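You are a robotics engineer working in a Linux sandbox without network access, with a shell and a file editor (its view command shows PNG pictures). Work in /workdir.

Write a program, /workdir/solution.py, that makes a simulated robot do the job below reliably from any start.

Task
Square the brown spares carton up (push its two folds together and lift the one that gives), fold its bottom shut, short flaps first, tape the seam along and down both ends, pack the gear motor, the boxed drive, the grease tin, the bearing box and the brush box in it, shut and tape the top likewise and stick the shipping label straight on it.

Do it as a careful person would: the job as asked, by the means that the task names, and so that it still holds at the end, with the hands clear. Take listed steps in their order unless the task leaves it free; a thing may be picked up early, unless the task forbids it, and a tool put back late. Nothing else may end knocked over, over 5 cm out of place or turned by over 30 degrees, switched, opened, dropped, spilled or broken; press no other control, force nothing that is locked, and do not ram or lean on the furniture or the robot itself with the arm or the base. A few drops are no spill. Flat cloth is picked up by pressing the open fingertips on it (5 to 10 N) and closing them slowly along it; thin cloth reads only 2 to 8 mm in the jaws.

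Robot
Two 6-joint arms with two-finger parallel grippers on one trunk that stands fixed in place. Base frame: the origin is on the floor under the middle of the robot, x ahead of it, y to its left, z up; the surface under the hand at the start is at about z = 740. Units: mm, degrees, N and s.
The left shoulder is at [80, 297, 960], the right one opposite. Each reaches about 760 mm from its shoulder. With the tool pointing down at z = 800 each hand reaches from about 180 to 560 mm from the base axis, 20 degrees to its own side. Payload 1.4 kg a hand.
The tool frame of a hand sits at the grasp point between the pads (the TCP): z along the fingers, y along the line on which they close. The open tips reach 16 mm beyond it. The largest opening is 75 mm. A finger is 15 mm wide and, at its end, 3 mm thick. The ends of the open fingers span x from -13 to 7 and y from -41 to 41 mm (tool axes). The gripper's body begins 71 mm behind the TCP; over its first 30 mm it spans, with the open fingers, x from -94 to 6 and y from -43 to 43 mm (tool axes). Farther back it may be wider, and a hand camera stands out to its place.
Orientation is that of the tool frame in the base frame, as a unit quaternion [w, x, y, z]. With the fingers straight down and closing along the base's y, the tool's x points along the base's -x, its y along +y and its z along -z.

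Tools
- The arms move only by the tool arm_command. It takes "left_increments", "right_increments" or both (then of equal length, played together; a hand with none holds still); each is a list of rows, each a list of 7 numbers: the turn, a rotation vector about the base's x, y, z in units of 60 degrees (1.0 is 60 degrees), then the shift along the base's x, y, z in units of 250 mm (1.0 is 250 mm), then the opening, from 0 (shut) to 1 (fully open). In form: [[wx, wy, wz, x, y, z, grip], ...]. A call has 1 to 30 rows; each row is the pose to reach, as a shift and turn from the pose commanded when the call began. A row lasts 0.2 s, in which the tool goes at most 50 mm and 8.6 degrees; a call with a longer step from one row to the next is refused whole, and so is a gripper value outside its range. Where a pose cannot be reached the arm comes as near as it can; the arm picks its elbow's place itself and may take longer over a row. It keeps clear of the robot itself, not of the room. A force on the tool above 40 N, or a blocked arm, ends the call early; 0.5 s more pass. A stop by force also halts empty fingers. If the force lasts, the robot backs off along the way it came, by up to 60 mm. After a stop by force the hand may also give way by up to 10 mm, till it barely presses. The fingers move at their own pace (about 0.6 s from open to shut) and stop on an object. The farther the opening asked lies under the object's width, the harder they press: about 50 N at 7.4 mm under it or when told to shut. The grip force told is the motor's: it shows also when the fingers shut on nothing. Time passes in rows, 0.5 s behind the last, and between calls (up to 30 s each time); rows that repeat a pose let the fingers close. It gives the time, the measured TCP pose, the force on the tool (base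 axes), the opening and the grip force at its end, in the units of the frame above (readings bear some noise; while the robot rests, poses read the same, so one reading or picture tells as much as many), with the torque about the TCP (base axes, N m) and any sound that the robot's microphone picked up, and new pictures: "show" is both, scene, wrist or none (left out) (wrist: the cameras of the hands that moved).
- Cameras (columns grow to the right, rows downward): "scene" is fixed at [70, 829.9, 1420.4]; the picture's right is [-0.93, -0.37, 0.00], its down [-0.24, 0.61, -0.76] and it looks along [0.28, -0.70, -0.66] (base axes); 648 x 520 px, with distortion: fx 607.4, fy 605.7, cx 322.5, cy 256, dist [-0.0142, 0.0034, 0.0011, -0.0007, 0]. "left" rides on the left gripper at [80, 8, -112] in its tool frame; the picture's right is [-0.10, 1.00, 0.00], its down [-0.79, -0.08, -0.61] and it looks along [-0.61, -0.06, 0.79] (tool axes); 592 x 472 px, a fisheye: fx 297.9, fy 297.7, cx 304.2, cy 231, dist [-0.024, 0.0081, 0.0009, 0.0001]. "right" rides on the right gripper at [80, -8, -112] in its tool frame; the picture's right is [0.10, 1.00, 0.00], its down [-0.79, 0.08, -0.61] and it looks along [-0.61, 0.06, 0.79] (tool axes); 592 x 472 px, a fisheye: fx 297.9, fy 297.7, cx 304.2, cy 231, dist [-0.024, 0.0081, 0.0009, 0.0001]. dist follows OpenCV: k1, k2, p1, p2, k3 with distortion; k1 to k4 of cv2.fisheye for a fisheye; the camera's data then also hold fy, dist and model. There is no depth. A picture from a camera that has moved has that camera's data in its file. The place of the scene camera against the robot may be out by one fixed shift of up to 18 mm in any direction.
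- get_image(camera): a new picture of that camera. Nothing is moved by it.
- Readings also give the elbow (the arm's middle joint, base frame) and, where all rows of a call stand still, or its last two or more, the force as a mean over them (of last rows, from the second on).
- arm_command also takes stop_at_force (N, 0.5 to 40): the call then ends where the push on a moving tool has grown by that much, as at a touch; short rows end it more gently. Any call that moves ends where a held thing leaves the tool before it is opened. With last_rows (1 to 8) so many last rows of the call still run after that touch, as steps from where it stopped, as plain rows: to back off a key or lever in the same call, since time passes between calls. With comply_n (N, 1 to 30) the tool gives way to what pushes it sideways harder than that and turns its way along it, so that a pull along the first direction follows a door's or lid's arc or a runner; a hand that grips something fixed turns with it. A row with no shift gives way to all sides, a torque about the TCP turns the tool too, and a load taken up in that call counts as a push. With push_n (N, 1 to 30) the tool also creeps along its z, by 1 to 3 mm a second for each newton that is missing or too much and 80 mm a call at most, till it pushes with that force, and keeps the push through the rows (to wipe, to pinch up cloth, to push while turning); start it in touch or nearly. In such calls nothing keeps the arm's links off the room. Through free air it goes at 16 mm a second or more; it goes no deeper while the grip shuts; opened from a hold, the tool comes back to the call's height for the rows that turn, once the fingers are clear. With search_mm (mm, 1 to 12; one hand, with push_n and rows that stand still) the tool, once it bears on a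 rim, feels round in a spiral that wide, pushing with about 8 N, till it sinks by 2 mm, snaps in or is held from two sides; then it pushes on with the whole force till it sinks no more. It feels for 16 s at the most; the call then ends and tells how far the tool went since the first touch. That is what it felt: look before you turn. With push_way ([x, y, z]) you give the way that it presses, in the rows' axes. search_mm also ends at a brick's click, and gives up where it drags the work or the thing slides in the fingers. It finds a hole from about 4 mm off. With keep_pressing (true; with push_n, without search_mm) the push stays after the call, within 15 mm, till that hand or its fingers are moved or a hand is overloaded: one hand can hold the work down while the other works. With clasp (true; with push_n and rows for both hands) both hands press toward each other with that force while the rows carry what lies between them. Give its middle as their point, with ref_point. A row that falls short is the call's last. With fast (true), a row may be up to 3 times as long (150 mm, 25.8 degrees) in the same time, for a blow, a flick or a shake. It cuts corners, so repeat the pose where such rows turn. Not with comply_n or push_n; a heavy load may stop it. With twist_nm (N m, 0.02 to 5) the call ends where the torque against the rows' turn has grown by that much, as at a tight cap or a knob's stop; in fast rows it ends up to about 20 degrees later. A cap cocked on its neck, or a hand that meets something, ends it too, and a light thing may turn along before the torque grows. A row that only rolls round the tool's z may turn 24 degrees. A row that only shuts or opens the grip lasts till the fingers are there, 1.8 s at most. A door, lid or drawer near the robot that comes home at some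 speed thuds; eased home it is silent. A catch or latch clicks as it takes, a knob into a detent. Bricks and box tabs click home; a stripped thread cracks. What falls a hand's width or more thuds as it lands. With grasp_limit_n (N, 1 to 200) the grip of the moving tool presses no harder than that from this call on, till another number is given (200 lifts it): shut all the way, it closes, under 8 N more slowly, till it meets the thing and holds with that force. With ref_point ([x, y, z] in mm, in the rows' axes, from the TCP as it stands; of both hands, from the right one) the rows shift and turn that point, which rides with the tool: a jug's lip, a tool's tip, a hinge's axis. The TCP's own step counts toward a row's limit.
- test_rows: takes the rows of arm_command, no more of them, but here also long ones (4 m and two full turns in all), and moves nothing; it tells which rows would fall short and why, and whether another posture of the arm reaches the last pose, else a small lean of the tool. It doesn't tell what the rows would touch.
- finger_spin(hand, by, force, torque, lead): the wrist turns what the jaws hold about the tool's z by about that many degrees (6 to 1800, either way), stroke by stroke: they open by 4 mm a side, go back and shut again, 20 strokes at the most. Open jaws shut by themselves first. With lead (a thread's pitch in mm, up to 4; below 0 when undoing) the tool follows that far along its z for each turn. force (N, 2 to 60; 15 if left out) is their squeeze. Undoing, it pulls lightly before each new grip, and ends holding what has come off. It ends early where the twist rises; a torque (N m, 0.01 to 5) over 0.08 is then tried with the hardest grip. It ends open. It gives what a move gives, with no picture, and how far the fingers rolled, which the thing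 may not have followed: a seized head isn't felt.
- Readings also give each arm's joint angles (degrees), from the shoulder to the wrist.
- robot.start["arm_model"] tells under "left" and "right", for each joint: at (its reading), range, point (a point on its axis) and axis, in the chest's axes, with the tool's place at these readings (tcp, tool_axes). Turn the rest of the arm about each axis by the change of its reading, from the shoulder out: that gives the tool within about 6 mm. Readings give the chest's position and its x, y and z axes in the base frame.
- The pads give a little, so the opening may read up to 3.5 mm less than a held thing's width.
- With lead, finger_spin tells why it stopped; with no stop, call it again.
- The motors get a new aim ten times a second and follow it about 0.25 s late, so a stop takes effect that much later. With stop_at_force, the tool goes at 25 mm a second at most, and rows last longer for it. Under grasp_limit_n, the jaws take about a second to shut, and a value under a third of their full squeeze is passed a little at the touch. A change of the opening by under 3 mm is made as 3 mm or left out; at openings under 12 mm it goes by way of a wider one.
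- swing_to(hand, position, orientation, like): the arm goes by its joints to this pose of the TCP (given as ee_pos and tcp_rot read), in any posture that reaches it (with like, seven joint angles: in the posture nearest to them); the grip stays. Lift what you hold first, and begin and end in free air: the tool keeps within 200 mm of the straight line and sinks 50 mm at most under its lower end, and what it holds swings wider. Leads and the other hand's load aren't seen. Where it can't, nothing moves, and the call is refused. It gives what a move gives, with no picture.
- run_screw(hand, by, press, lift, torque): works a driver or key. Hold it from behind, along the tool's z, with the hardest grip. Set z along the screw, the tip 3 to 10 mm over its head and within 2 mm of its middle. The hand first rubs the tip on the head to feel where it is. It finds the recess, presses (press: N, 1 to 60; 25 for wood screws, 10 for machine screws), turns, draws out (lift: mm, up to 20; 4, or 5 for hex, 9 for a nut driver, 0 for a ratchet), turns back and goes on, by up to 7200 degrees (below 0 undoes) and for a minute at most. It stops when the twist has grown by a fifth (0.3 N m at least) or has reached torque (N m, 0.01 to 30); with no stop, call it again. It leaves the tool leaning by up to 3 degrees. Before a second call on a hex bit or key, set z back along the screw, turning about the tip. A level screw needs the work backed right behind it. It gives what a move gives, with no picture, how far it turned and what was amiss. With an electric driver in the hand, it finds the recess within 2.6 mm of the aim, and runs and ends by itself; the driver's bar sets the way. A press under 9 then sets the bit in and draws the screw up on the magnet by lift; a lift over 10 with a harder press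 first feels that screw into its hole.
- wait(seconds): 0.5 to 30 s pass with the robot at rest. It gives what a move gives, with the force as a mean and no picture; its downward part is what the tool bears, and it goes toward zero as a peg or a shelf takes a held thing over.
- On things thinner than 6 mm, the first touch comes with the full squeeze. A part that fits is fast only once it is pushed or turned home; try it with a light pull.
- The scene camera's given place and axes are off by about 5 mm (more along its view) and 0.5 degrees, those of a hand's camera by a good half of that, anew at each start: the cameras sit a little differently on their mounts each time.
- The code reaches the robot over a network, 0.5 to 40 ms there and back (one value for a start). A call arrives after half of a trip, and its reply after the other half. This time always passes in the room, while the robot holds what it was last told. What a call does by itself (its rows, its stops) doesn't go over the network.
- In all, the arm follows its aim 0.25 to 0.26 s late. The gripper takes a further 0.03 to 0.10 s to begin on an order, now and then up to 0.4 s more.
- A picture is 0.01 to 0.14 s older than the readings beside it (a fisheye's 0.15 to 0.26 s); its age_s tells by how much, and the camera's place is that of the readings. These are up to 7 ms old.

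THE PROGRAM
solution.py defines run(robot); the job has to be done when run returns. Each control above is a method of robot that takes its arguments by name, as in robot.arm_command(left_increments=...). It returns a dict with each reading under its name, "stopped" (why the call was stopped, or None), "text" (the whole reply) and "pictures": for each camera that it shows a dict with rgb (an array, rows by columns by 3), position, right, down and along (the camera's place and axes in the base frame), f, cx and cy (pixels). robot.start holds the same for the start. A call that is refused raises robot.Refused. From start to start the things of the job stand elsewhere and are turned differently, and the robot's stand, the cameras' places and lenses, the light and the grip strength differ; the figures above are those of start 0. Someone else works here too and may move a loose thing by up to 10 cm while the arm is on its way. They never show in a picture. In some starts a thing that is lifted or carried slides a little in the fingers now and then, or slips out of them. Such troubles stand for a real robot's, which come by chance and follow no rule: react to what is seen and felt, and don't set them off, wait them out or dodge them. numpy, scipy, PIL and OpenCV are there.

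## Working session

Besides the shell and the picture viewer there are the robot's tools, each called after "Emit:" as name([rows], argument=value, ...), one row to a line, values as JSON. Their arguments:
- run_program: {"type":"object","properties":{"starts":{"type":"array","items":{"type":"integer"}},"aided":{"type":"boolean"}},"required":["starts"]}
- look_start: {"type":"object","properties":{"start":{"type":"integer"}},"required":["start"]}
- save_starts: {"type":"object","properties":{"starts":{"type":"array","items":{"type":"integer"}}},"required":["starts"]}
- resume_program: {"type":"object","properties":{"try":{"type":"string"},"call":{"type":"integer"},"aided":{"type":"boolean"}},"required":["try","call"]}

Start 0 reads:
time_s: 0.0
left_ee_pos: [304.1, 251.7, 954.5]
left_tcp_rot: [-0.001, -0.001, 1.0, 0.0]
left_contact_force: [0.0, 0.2, -0.6]
left_ft_torque: [0.0, -0.01, -0.02]
left_opening: 74.9
left_finger_force: 0.1
left_joint angles: [9.5, 4.7, 0.0, 105.5, 69.9, 90.0, 9.6]
left_elbow: [101.2, 292.9, 1223.2]
right_ee_pos: [292.3, -409.6, 952.1]
right_tcp_rot: [-0.004, 0.001, 1.0, -0.006]
right_contact_force: [0.3, -0.1, 0.4]
right_ft_torque: [-0.01, 0.03, -0.01]
right_opening: 74.9
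right_finger_force: 0.1
right_joint angles: [-21.2, 6.1, 0.0, 104.6, 69.5, 90.8, -21.1]
right_elbow: [105.0, -317.0, 1223.0]
chest position: [-0.1, -0.0, 960.2]
chest axes: [[1.0, -0.0002, 0.0], [0.0002, 1.0, 0.0], [0.0, 0.0, 1.0]]
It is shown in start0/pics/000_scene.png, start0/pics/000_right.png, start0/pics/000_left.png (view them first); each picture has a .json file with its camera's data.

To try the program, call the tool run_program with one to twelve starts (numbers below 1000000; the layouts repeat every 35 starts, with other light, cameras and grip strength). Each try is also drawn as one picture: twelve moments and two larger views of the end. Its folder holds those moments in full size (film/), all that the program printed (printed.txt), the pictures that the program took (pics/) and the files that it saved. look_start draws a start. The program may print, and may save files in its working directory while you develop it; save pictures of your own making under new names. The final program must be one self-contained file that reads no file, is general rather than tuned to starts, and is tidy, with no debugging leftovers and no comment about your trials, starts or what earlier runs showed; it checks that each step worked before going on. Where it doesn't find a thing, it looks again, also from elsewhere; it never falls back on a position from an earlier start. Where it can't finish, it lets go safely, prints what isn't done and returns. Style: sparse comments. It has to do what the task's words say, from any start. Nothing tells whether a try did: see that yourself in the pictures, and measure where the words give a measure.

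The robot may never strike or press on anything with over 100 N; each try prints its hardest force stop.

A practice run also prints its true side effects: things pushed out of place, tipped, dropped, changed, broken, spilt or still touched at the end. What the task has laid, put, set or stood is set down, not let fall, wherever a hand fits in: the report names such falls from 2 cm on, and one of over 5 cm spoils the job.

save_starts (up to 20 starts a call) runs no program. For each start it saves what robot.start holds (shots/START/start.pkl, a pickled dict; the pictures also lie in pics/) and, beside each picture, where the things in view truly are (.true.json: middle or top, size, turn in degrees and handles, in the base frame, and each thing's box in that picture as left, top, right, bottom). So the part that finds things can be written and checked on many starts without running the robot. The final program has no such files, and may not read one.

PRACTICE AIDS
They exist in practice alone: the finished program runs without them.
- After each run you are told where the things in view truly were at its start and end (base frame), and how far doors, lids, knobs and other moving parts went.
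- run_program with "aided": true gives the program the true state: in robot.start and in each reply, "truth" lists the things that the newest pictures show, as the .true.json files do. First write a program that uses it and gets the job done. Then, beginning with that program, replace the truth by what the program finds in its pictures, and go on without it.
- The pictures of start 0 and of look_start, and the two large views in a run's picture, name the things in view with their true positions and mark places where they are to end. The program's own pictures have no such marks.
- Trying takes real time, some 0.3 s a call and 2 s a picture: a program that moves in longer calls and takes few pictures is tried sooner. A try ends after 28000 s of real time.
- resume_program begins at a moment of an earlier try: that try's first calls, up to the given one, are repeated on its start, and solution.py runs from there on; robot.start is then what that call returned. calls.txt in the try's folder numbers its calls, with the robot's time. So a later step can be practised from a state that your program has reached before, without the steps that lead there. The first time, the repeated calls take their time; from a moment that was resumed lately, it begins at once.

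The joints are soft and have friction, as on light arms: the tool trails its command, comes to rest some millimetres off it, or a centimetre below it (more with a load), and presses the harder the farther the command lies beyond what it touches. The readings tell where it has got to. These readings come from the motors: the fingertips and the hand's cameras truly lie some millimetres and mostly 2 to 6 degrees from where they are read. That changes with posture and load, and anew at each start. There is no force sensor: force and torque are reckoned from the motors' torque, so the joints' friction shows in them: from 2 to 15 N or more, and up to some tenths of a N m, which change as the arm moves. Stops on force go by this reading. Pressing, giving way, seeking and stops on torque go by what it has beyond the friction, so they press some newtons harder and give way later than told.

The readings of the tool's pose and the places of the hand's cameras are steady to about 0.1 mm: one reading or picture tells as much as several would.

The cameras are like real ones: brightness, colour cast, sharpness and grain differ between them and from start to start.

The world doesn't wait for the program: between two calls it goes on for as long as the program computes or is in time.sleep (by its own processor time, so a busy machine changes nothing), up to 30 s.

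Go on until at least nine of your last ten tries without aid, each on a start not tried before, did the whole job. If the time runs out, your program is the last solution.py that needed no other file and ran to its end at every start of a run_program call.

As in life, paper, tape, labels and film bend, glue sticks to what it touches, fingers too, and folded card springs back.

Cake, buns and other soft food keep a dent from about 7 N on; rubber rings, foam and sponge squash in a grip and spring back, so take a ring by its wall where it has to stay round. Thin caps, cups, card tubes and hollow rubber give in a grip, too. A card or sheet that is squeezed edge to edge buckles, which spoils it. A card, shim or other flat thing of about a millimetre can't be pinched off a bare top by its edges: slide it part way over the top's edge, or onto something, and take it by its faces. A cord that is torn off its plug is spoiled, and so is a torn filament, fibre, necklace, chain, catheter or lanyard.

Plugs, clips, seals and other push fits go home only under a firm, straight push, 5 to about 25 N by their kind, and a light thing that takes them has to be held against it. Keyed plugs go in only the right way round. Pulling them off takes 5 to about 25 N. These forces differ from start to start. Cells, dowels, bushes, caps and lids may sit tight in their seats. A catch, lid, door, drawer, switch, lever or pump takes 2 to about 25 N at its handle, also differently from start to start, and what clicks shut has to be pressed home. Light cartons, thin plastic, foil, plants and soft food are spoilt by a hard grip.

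```bash
cd /workdir; ls -laR . | head -50; cat start0/pics/*.json; nproc; free -g; python3 -V
```

```text
.:
total 16
drwxr-xr-x  4 agent agent 4096 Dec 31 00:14 .
drwxr-xr-x 22 root  root  4096 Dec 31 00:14 ..
drwxr-xr-x  2 agent agent 4096 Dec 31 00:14 pics
drwxr-xr-x  3 agent agent 4096 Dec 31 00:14 start0

./pics:
total 8
drwxr-xr-x 2 agent agent 4096 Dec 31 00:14 .
drwxr-xr-x 4 agent agent 4096 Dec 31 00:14 ..

./start0:
total 12
drwxr-xr-x 3 agent agent 4096 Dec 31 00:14 .
drwxr-xr-x 4 agent agent 4096 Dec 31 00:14 ..
drwxr-xr-x 2 agent agent 4096 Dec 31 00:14 pics

./start0/pics:
total 1264
drwxr-xr-x 2 agent agent   4096 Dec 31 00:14 .
drwxr-xr-x 3 agent agent   4096 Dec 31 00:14 ..
-rw-r--r-- 1 agent agent    267 Jan  1  1970 000_left.json
-rw-r--r-- 1 agent agent 442095 Jan  1  1970 000_left.png
-rw-r--r-- 1 agent agent    272 Jan  1  1970 000_right.json
-rw-r--r-- 1 agent agent 326643 Jan  1  1970 000_right.png
-rw-r--r-- 1 agent agent    272 Jan  1  1970 000_scene.json
-rw-r--r-- 1 agent agent 503556 Jan  1  1970 000_scene.png
{"position": [224.5, 259.5, 1066.5], "right": [0.0969, 0.9953, 0.0], "down": [0.789, -0.0769, 0.6097], "along": [0.6068, -0.059, -0.7927], "f": 297.9, "cx": 304.2, "cy": 231.0, "fy": 297.7, "dist": [-0.024, 0.0081, 0.0009, 0.0001], "model": "fisheye", "age_s": 0.206}{"position": [213.0, -415.1, 1064.1], "right": [-0.0947, 0.9955, -0.0107], "down": [0.7932, 0.082, 0.6035], "along": [0.6016, 0.0487, -0.7973], "f": 297.9, "cx": 304.2, "cy": 231.0, "fy": 297.7, "dist": [-0.024, 0.0081, 0.0009, 0.0001], "model": "fisheye", "age_s": 0.181}{"position": [70.0, 829.9, 1420.4], "right": [-0.9274, -0.374, 0.0], "down": [-0.245, 0.6074, -0.7556], "along": [0.2826, -0.7008, -0.655], "f": 607.4, "cx": 322.5, "cy": 256.0, "fy": 605.7, "dist": [-0.0142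, 0.0034, 0.0011, -0.0007, 0], "model": "radial", "age_s": 0.082}2
               total        used        free      shared  buff/cache   available
Mem:               3           0           3           0           0           3
Swap:              0           0           0
Python 3.13.15
```

View /workdir/start0/pics/000_scene.png

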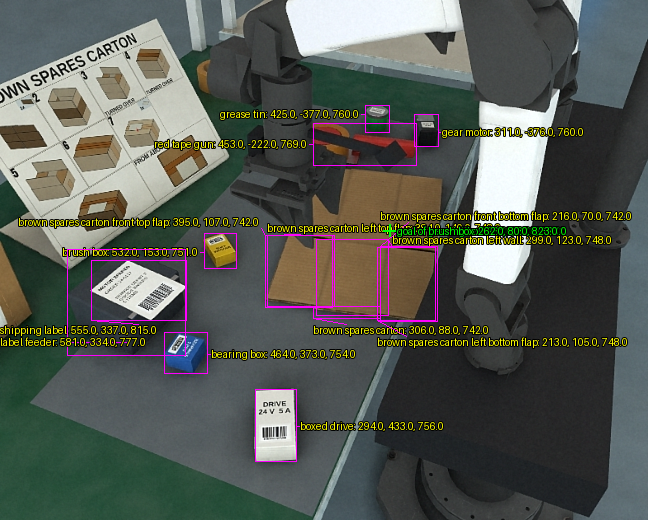

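View /workdir/start0/pics/000_left.png

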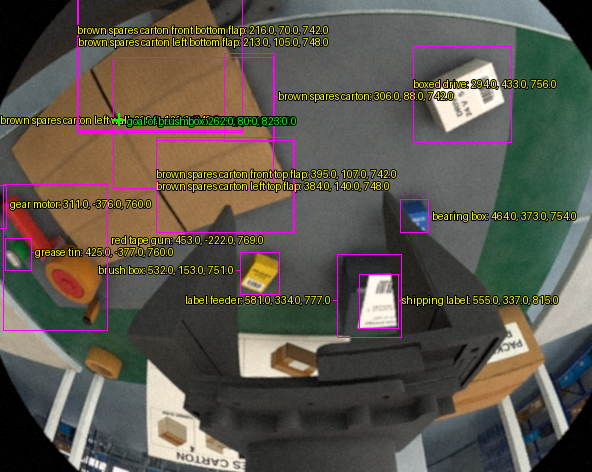

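View /workdir/start0/pics/000_right.png

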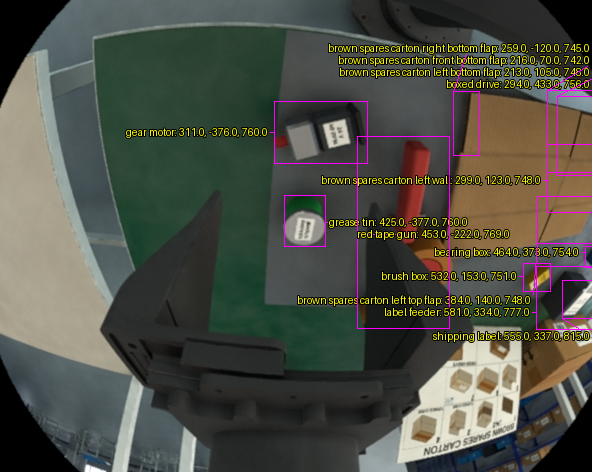

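Emit:
save_starts(starts=[0,1,2,3,4,5,6,7,8,9,10,11,12,13,14,15,16,17,18,19])

```text
shots/0: start.pkl, pics/000_scene.true.json, pics/000_right.true.json, pics/000_left.true.json
shots/1: start.pkl, pics/000_scene.true.json, pics/000_right.true.json, pics/000_left.true.json
shots/2: start.pkl, pics/000_scene.true.json, pics/000_right.true.json, pics/000_left.true.json
shots/3: start.pkl, pics/000_scene.true.json, pics/000_right.true.json, pics/000_left.true.json
shots/4: start.pkl, pics/000_scene.true.json, pics/000_right.true.json, pics/000_left.true.json
shots/5: start.pkl, pics/000_scene.true.json, pics/000_right.true.json, pics/000_left.true.json
shots/6: start.pkl, pics/000_scene.true.json, pics/000_right.true.json, pics/000_left.true.json
shots/7: start.pkl, pics/000_scene.true.json, pics/000_right.true.json, pics/000_left.true.json
shots/8: start.pkl, pics/000_scene.true.json, pics/000_right.true.json, pics/000_left.true.json
shots/9: start.pkl, pics/000_scene.true.json, pics/000_right.true.json, pics/000_left.true.json
shots/10: start.pkl, pics/000_scene.true.json, pics/000_right.true.json, pics/000_left.true.json
shots/11: start.pkl, pics/000_scene.true.json, pics/000_right.true.json, pics/000_left.true.json
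shots/12: start.pkl, pics/000_scene.true.json, pics/000_right.true.json, pics/000_left.true.json
shots/13: start.pkl, pics/000_scene.true.json, pics/000_right.true.json, pics/000_left.true.json
shots/14: start.pkl, pics/000_scene.true.json, pics/000_right.true.json, pics/000_left.true.json
shots/15: start.pkl, pics/000_scene.true.json, pics/000_right.true.json, pics/000_left.true.json
shots/16: start.pkl, pics/000_scene.true.json, pics/000_right.true.json, pics/000_left.true.json
shots/17: start.pkl, pics/000_scene.true.json, pics/000_right.true.json, pics/000_left.true.json
shots/18: start.pkl, pics/000_scene.true.json, pics/000_right.true.json, pics/000_left.true.json
shots/19: start.pkl, pics/000_scene.true.json, pics/000_right.true.json, pics/000_left.true.json
```

Emit:
look_start(start=1)

```text
time_s: 0.0
left_ee_pos: [318.4, 237.1, 954.2]
left_tcp_rot: [0.002, -0.001, 1.0, 0.004]
left_contact_force: [-0.1, 0.4, 0.4]
left_ft_torque: [0.01, 0.02, 0.0]
left_opening: 75.0
left_finger_force: 0.1
left_joint angles: [12.0, 8.1, 0.0, 101.7, 70.1, 90.5, 12.2]
left_elbow: [116.1, 288.2, 1221.1]
right_ee_pos: [361.0, -473.0, 953.6]
right_tcp_rot: [0.001, 0.001, 1.0, -0.009]
right_contact_force: [-0.3, -0.1, 0.9]
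right_ft_torque: [-0.02, 0.01, 0.01]
right_opening: 75.0
right_finger_force: 0.0
right_joint angles: [-26.3, 25.0, 0.0, 80.0, 74.5, 90.8, -26.2]
right_elbow: [178.1, -358.2, 1198.8]
chest position: [-0.1, -0.0, 960.2]
chest axes: [[1.0, -0.0002, 0.0], [0.0002, 1.0, 0.0], [0.0, 0.0, 1.0]]
pictures: runs/002_start1/pics/000_scene.png, runs/002_start1/pics/000_right.png, runs/002_start1/pics/000_left.png
```

Emit:
save_starts(starts=[20,21,22,23,24,25,26,27,28,29,30,31,32,33,34,35,36])

```text
shots/20: start.pkl, pics/000_scene.true.json, pics/000_right.true.json, pics/000_left.true.json
shots/21: start.pkl, pics/000_scene.true.json, pics/000_right.true.json, pics/000_left.true.json
shots/22: start.pkl, pics/000_scene.true.json, pics/000_right.true.json, pics/000_left.true.json
shots/23: start.pkl, pics/000_scene.true.json, pics/000_right.true.json, pics/000_left.true.json
shots/24: start.pkl, pics/000_scene.true.json, pics/000_right.true.json, pics/000_left.true.json
shots/25: start.pkl, pics/000_scene.true.json, pics/000_right.true.json, pics/000_left.true.json
shots/26: start.pkl, pics/000_scene.true.json, pics/000_right.true.json, pics/000_left.true.json
shots/27: start.pkl, pics/000_scene.true.json, pics/000_right.true.json, pics/000_left.true.json
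shots/28: start.pkl, pics/000_scene.true.json, pics/000_right.true.json, pics/000_left.true.json
shots/29: start.pkl, pics/000_scene.true.json, pics/000_right.true.json, pics/000_left.true.json
shots/30: start.pkl, pics/000_scene.true.json, pics/000_right.true.json, pics/000_left.true.json
shots/31: start.pkl, pics/000_scene.true.json, pics/000_right.true.json, pics/000_left.true.json
shots/32: start.pkl, pics/000_scene.true.json, pics/000_right.true.json, pics/000_left.true.json
shots/33: start.pkl, pics/000_scene.true.json, pics/000_right.true.json, pics/000_left.true.json
shots/34: start.pkl, pics/000_scene.true.json, pics/000_right.true.json, pics/000_left.true.json
shots/35: start.pkl, pics/000_scene.true.json, pics/000_right.true.json, pics/000_left.true.json
shots/36: start.pkl, pics/000_scene.true.json, pics/000_right.true.json, pics/000_left.true.json
```

```bash
cd /workdir; ls -R shots/0; cat shots/0/pics/000_scene.true.json; echo; python3 -c "
import pickle
d=pickle.load(open('shots/0/start.pkl','rb'))
for k,v in d.items():
    if k!='pictures': print(k, v)
for k,v in d['pictures'].items():
    print(k,{a:(b if a!='rgb' else b.shape) for a,b in v.items()})
"; pip list 2>/dev/null
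```

```text
shots/0:
pics
start.pkl

shots/0/pics:
000_left.json
000_left.png
000_left.true.json
000_right.json
000_right.png
000_right.true.json
000_scene.json
000_scene.png
000_scene.true.json
{"time_s": 0.0, "things": [{"name": "brown spares carton", "centre": [306.0, 88.0, 742.0], "size": [230.0, 101.0, 4.0], "yaw": -78.0, "tilt": 0, "foot_top_z": [740.0, 743.0], "box": [313, 306, 380, 318]}, {"name": "gear motor", "centre": [311.0, -376.0, 760.0], "size": [40.0, 92.0, 40.0], "yaw": 22.0, "tilt": 0, "foot_top_z": [740.0, 780.0], "box": [414, 114, 438, 146]}, {"name": "brown spares carton inside", "top": [262.0, 80.0, 823.0], "size": [218.0, 148.0], "yaw": -78.0}, {"name": "boxed drive", "centre": [294.0, 433.0, 756.0], "size": [50.0, 85.0, 32.0], "yaw": -154.0, "tilt": 0, "foot_top_z": [740.0, 772.0], "box": [255, 389, 296, 461]}, {"name": "grease tin", "centre": [425.0, -377.0, 760.0], "size": [50.0, 50.0, 40.0], "yaw": 178.0, "tilt": 0, "foot_top_z": [740.0, 780.0], "box": [365, 105, 389, 132]}, {"name": "bearing box", "centre": [464.0, 373.0, 754.0], "size": [42.0, 42.0, 28.0], "yaw": 94.0, "tilt": 0, "foot_top_z": [740.0, 768.0], "box": [164, 332, 207, 373]}, {"name": "brush box", "centre": [532.0, 153.0, 751.0], "size": [36.0, 56.0, 22.0], "yaw": 51.0, "tilt": 0, "foot_top_z": [740.0, 762.0], "box": [204, 233, 236, 268]}, {"name": "shipping label", "centre": [555.0, 337.0, 815.0], "size": [76.0, 114.0, 0.0], "yaw": -98.0, "tilt": 0, "foot_top_z": [814.0, 816.0], "box": [91, 260, 186, 320]}, {"name": "brown spares carton left wall", "centre": [299.0, 123.0, 748.0], "moves": "turns", "axis": [-0.98, -0.2, 0.0], "pivot": [315.0, 44.0, 749.0], "now": 2.0, "shut_open": [90.0, 0.0], "box": [316, 239, 388, 315]}, {"name": "brown spares carton left top flap", "centre":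 [384.0, 140.0, 748.0], "handles": [[416.0, 147.0, 748.0]], "moves": "turns", "axis": [-0.2, 0.98, -0.03], "pivot": [345.0, 132.0, 748.0], "now": 0.0, "shut_open": [90.0, 0.0], "box": [267, 235, 334, 306]}, {"name": "brown spares carton left bottom flap", "centre": [213.0, 105.0, 748.0], "handles": [[187.0, 74.0, 749.0]], "moves": "turns", "axis": [0.2, -0.98, 0.03], "pivot": [253.0, 114.0, 748.0], "now": 0.0, "shut_open": [90.0, 0.0], "box": [377, 247, 435, 320]}, {"name": "brown spares carton front top flap", "centre": [395.0, 107.0, 742.0], "handles": [[427.0, 113.0, 742.0]], "moves": "turns", "axis": [0.2, -0.98, 0.0], "pivot": [355.0, 99.0, 742.0], "now": 0.0, "shut_open": [90.0, 0.0], "box": [265, 235, 332, 307]}, {"name": "brown spares carton front bottom flap", "centre": [216.0, 70.0, 742.0], "handles": [[177.0, 100.0, 742.0]], "moves": "turns", "axis": [-0.2, 0.98, 0.0], "pivot": [256.0, 78.0, 742.0], "now": 0.0, "shut_open": [90.0, 0.0], "box": [380, 246, 437, 321]}, {"name": "red tape gun", "centre": [453.0, -222.0, 769.0], "size": [307.0, 125.0, 58.0], "yaw": 10.0, "tilt": 0, "foot_top_z": [740.0, 798.0], "handles": [[364.0, -255.0, 769.0]], "box": [313, 123, 416, 165]}, {"name": "label feeder", "centre": [581.0, 334.0, 777.0], "size": [120.0, 118.0, 75.0], "yaw": -98.0, "tilt": 0, "foot_top_z": [740.0, 815.0], "box": [67, 249, 185, 355]}, {"name": "brown spares carton right bottom flap", "centre": [259.0, -120.0, 745.0], "handles": [[222.0, -101.0, 744.0]], "moves": "turns", "axis": [-0.2, 0.98, -0.03], "pivot": [299.0, -112.0, 745.0], "now": -0.0, "shut_open": [90.0, 0.0]}]}
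stopped None
text time_s: 0.0
left_ee_pos: [304.1, 251.7, 954.5]
left_tcp_rot: [-0.001, -0.001, 1.0, 0.0]
left_contact_force: [0.0, 0.2, -0.6]
left_ft_torque: [0.0, -0.01, -0.02]
left_opening: 74.9
left_finger_force: 0.1
left_joint angles: [9.5, 4.7, 0.0, 105.5, 69.9, 90.0, 9.6]
left_elbow: [101.2, 292.9, 1223.2]
right_ee_pos: [292.3, -409.6, 952.1]
right_tcp_rot: [-0.004, 0.001, 1.0, -0.006]
right_contact_force: [0.3, -0.1, 0.4]
right_ft_torque: [-0.01, 0.03, -0.01]
right_opening: 74.9
right_finger_force: 0.1
right_joint angles: [-21.2, 6.1, 0.0, 104.6, 69.5, 90.8, -21.1]
right_elbow: [105.0, -317.0, 1223.0]
chest position: [-0.1, -0.0, 960.2]
chest axes: [[1.0, -0.0002, 0.0], [0.0002, 1.0, 0.0], [0.0, 0.0, 1.0]]
time_s 0.0
left_ee_pos [304.1, 251.7, 954.5]
left_tcp_rot [-0.001, -0.001, 1.0, 0.0]
left_contact_force [0.0, 0.2, -0.6]
left_ft_torque [0.0, -0.01, -0.02]
left_opening 74.9
left_finger_force 0.1
left_joint angles [9.5, 4.7, 0.0, 105.5, 69.9, 90.0, 9.6]
left_elbow [101.2, 292.9, 1223.2]
right_ee_pos [292.3, -409.6, 952.1]
right_tcp_rot [-0.004, 0.001, 1.0, -0.006]
right_contact_force [0.3, -0.1, 0.4]
right_ft_torque [-0.01, 0.03, -0.01]
right_opening 74.9
right_finger_force 0.1
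right_joint angles [-21.2, 6.1, 0.0, 104.6, 69.5, 90.8, -21.1]
right_elbow [105.0, -317.0, 1223.0]
chest position [-0.1, -0.0, 960.2]
chest axes [[1.0, -0.0002, 0.0], [0.0002, 1.0, 0.0], [0.0, 0.0, 1.0]]
arm_model {'left': {'at': [9.49, 4.71, 0.0, 105.48, 69.9, 90.02, 9.56], 'range': [[-148.0, 173.0], [-88.0, 118.0], [0.0, 0.0], [2.0, 175.0], [-88.0, 88.0], [2.0, 178.0], [-118.0, 118.0]], 'point': [[60.0, 300.0, -40.9], [79.7, 296.7, 0.0], [79.7, 296.7, 0.0], [101.1, 293.1, 263.1], [348.3, 251.8, 234.9], [387.2, 245.3, 160.8], [348.2, 251.9, 125.6]], 'axis': [[0.0, 0.0, -1.0], [0.1648, 0.9863, 0.0], [0.0, 0.0, 0.0], [0.1648, 0.9863, 0.0], [0.1648, 0.9863, 0.0], [0.9863, -0.1648, -0.0017], [0.0016, -0.0007, 1.0]], 'slides': [False, False, False, False, False, False, False], 'tcp': [304.0, 251.9, -5.4], 'tool_axes': [[-1.0, -0.0013, 0.0016], [-0.0013, 1.0, 0.0007], [-0.0016, 0.0007, -1.0]]}, 'right': {'at': [-21.2, 6.06, 0.0, 104.64, 69.53, 90.82, -21.1], 'range': [[-148.0, 173.0], [-88.0, 118.0], [0.0, 0.0], [2.0, 175.0], [-88.0, 88.0], [2.0, 178.0], [-118.0, 118.0]], 'point': [[60.0, -300.0, -40.9], [78.7, -307.2, 0.0], [78.7, -307.2, 0.0], [104.6, -317.3, 262.5], [338.1, -407.8, 232.1], [374.6, -422.1, 157.9], [337.5, -408.2, 122.8]], 'axis': [[0.0, 0.0, 1.0], [0.3617, 0.9323, 0.0], [0.0, 0.0, 0.0], [0.3617, 0.9323, 0.0], [0.3617, 0.9323, 0.0], [-0.9323, 0.3617, 0.0038], [-0.0087, -0.0119, -0.9999]], 'slides': [False, False, False, False, False, False, False], 'tcp': [292.4, -409.7, -7.8], 'tool_axes': [[-1.0, 0.0019, 0.0087], [0.0018, 0.9999, -0.0119], [-0.0087, -0.0119, -0.9999]]}}
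scene {'position': array([  70. ,  829.9, 1420.4]), 'right': array([-0.9274, -0.374 ,  0.    ]), 'down': array([-0.245 ,  0.6074, -0.7556]), 'along': array([ 0.2826, -0.7008, -0.655 ]), 'f': 607.4, 'cx': 322.5, 'cy': 256.0, 'fy': 605.7, 'dist': array([-0.0142,  0.0034,  0.0011, -0.0007,  0.    ]), 'model': 'radial', 'age_s': 0.082, 'rgb': (520, 648, 3)}
right {'position': array([ 213. , -415.1, 1064.1]), 'right': array([-0.0947,  0.9955, -0.0107]), 'down': array([0.7932, 0.082 , 0.6035]), 'along': array([ 0.6016,  0.0487, -0.7973]), 'f': 297.9, 'cx': 304.2, 'cy': 231.0, 'fy': 297.7, 'dist': array([-0.024 ,  0.0081,  0.0009,  0.0001]), 'model': 'fisheye', 'age_s': 0.181, 'rgb': (472, 592, 3)}
left {'position': array([ 224.5,  259.5, 1066.5]), 'right': array([0.0969, 0.9953, 0.    ]), 'down': array([ 0.789 , -0.0769,  0.6097]), 'along': array([ 0.6068, -0.059 , -0.7927]), 'f': 297.9, 'cx': 304.2, 'cy': 231.0, 'fy': 297.7, 'dist': array([-0.024 ,  0.0081,  0.0009,  0.0001]), 'model': 'fisheye', 'age_s': 0.206, 'rgb': (472, 592, 3)}
```

```bash
cd /workdir; python3 -c "
import cv2,numpy as np
print(cv2.__version__)
im=cv2.imread('shots/0/pics/000_scene.png')
cv2.imwrite('/tmp/a.png',cv2.resize(im,None,fx=2.2,fy=2.2,interpolation=cv2.INTER_CUBIC))
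ims=[cv2.imread(f'shots/{i}/pics/000_scene.png') for i in range(1,10)]
cv2.imwrite('/tmp/b.png',np.vstack([np.hstack(ims[i*3:i*3+3]) for i in range(3)]))
"; python3 -c "import scipy, numpy; print(scipy.__version__, numpy.__version__)"; python3 -c "import mujoco"; python3 -c "import matplotlib"; python3 -c "import torch"; which gcc g++ cc
```

```text
4.12.0
1.16.1 2.3.5Traceback (most recent call last):
  File "<string>", line 1, in <module>
    import matplotlib
ModuleNotFoundError: No module named 'matplotlib'
Traceback (most recent call last):
  File "<string>", line 1, in <module>
    import torch
ModuleNotFoundError: No module named 'torch'
which: no gcc in (/usr/local/sbin:/usr/local/bin:/usr/sbin:/usr/bin:/sbin:/bin)
which: no g++ in (/usr/local/sbin:/usr/local/bin:/usr/sbin:/usr/bin:/sbin:/bin)
which: no cc in (/usr/local/sbin:/usr/local/bin:/usr/sbin:/usr/bin:/sbin:/bin)
```

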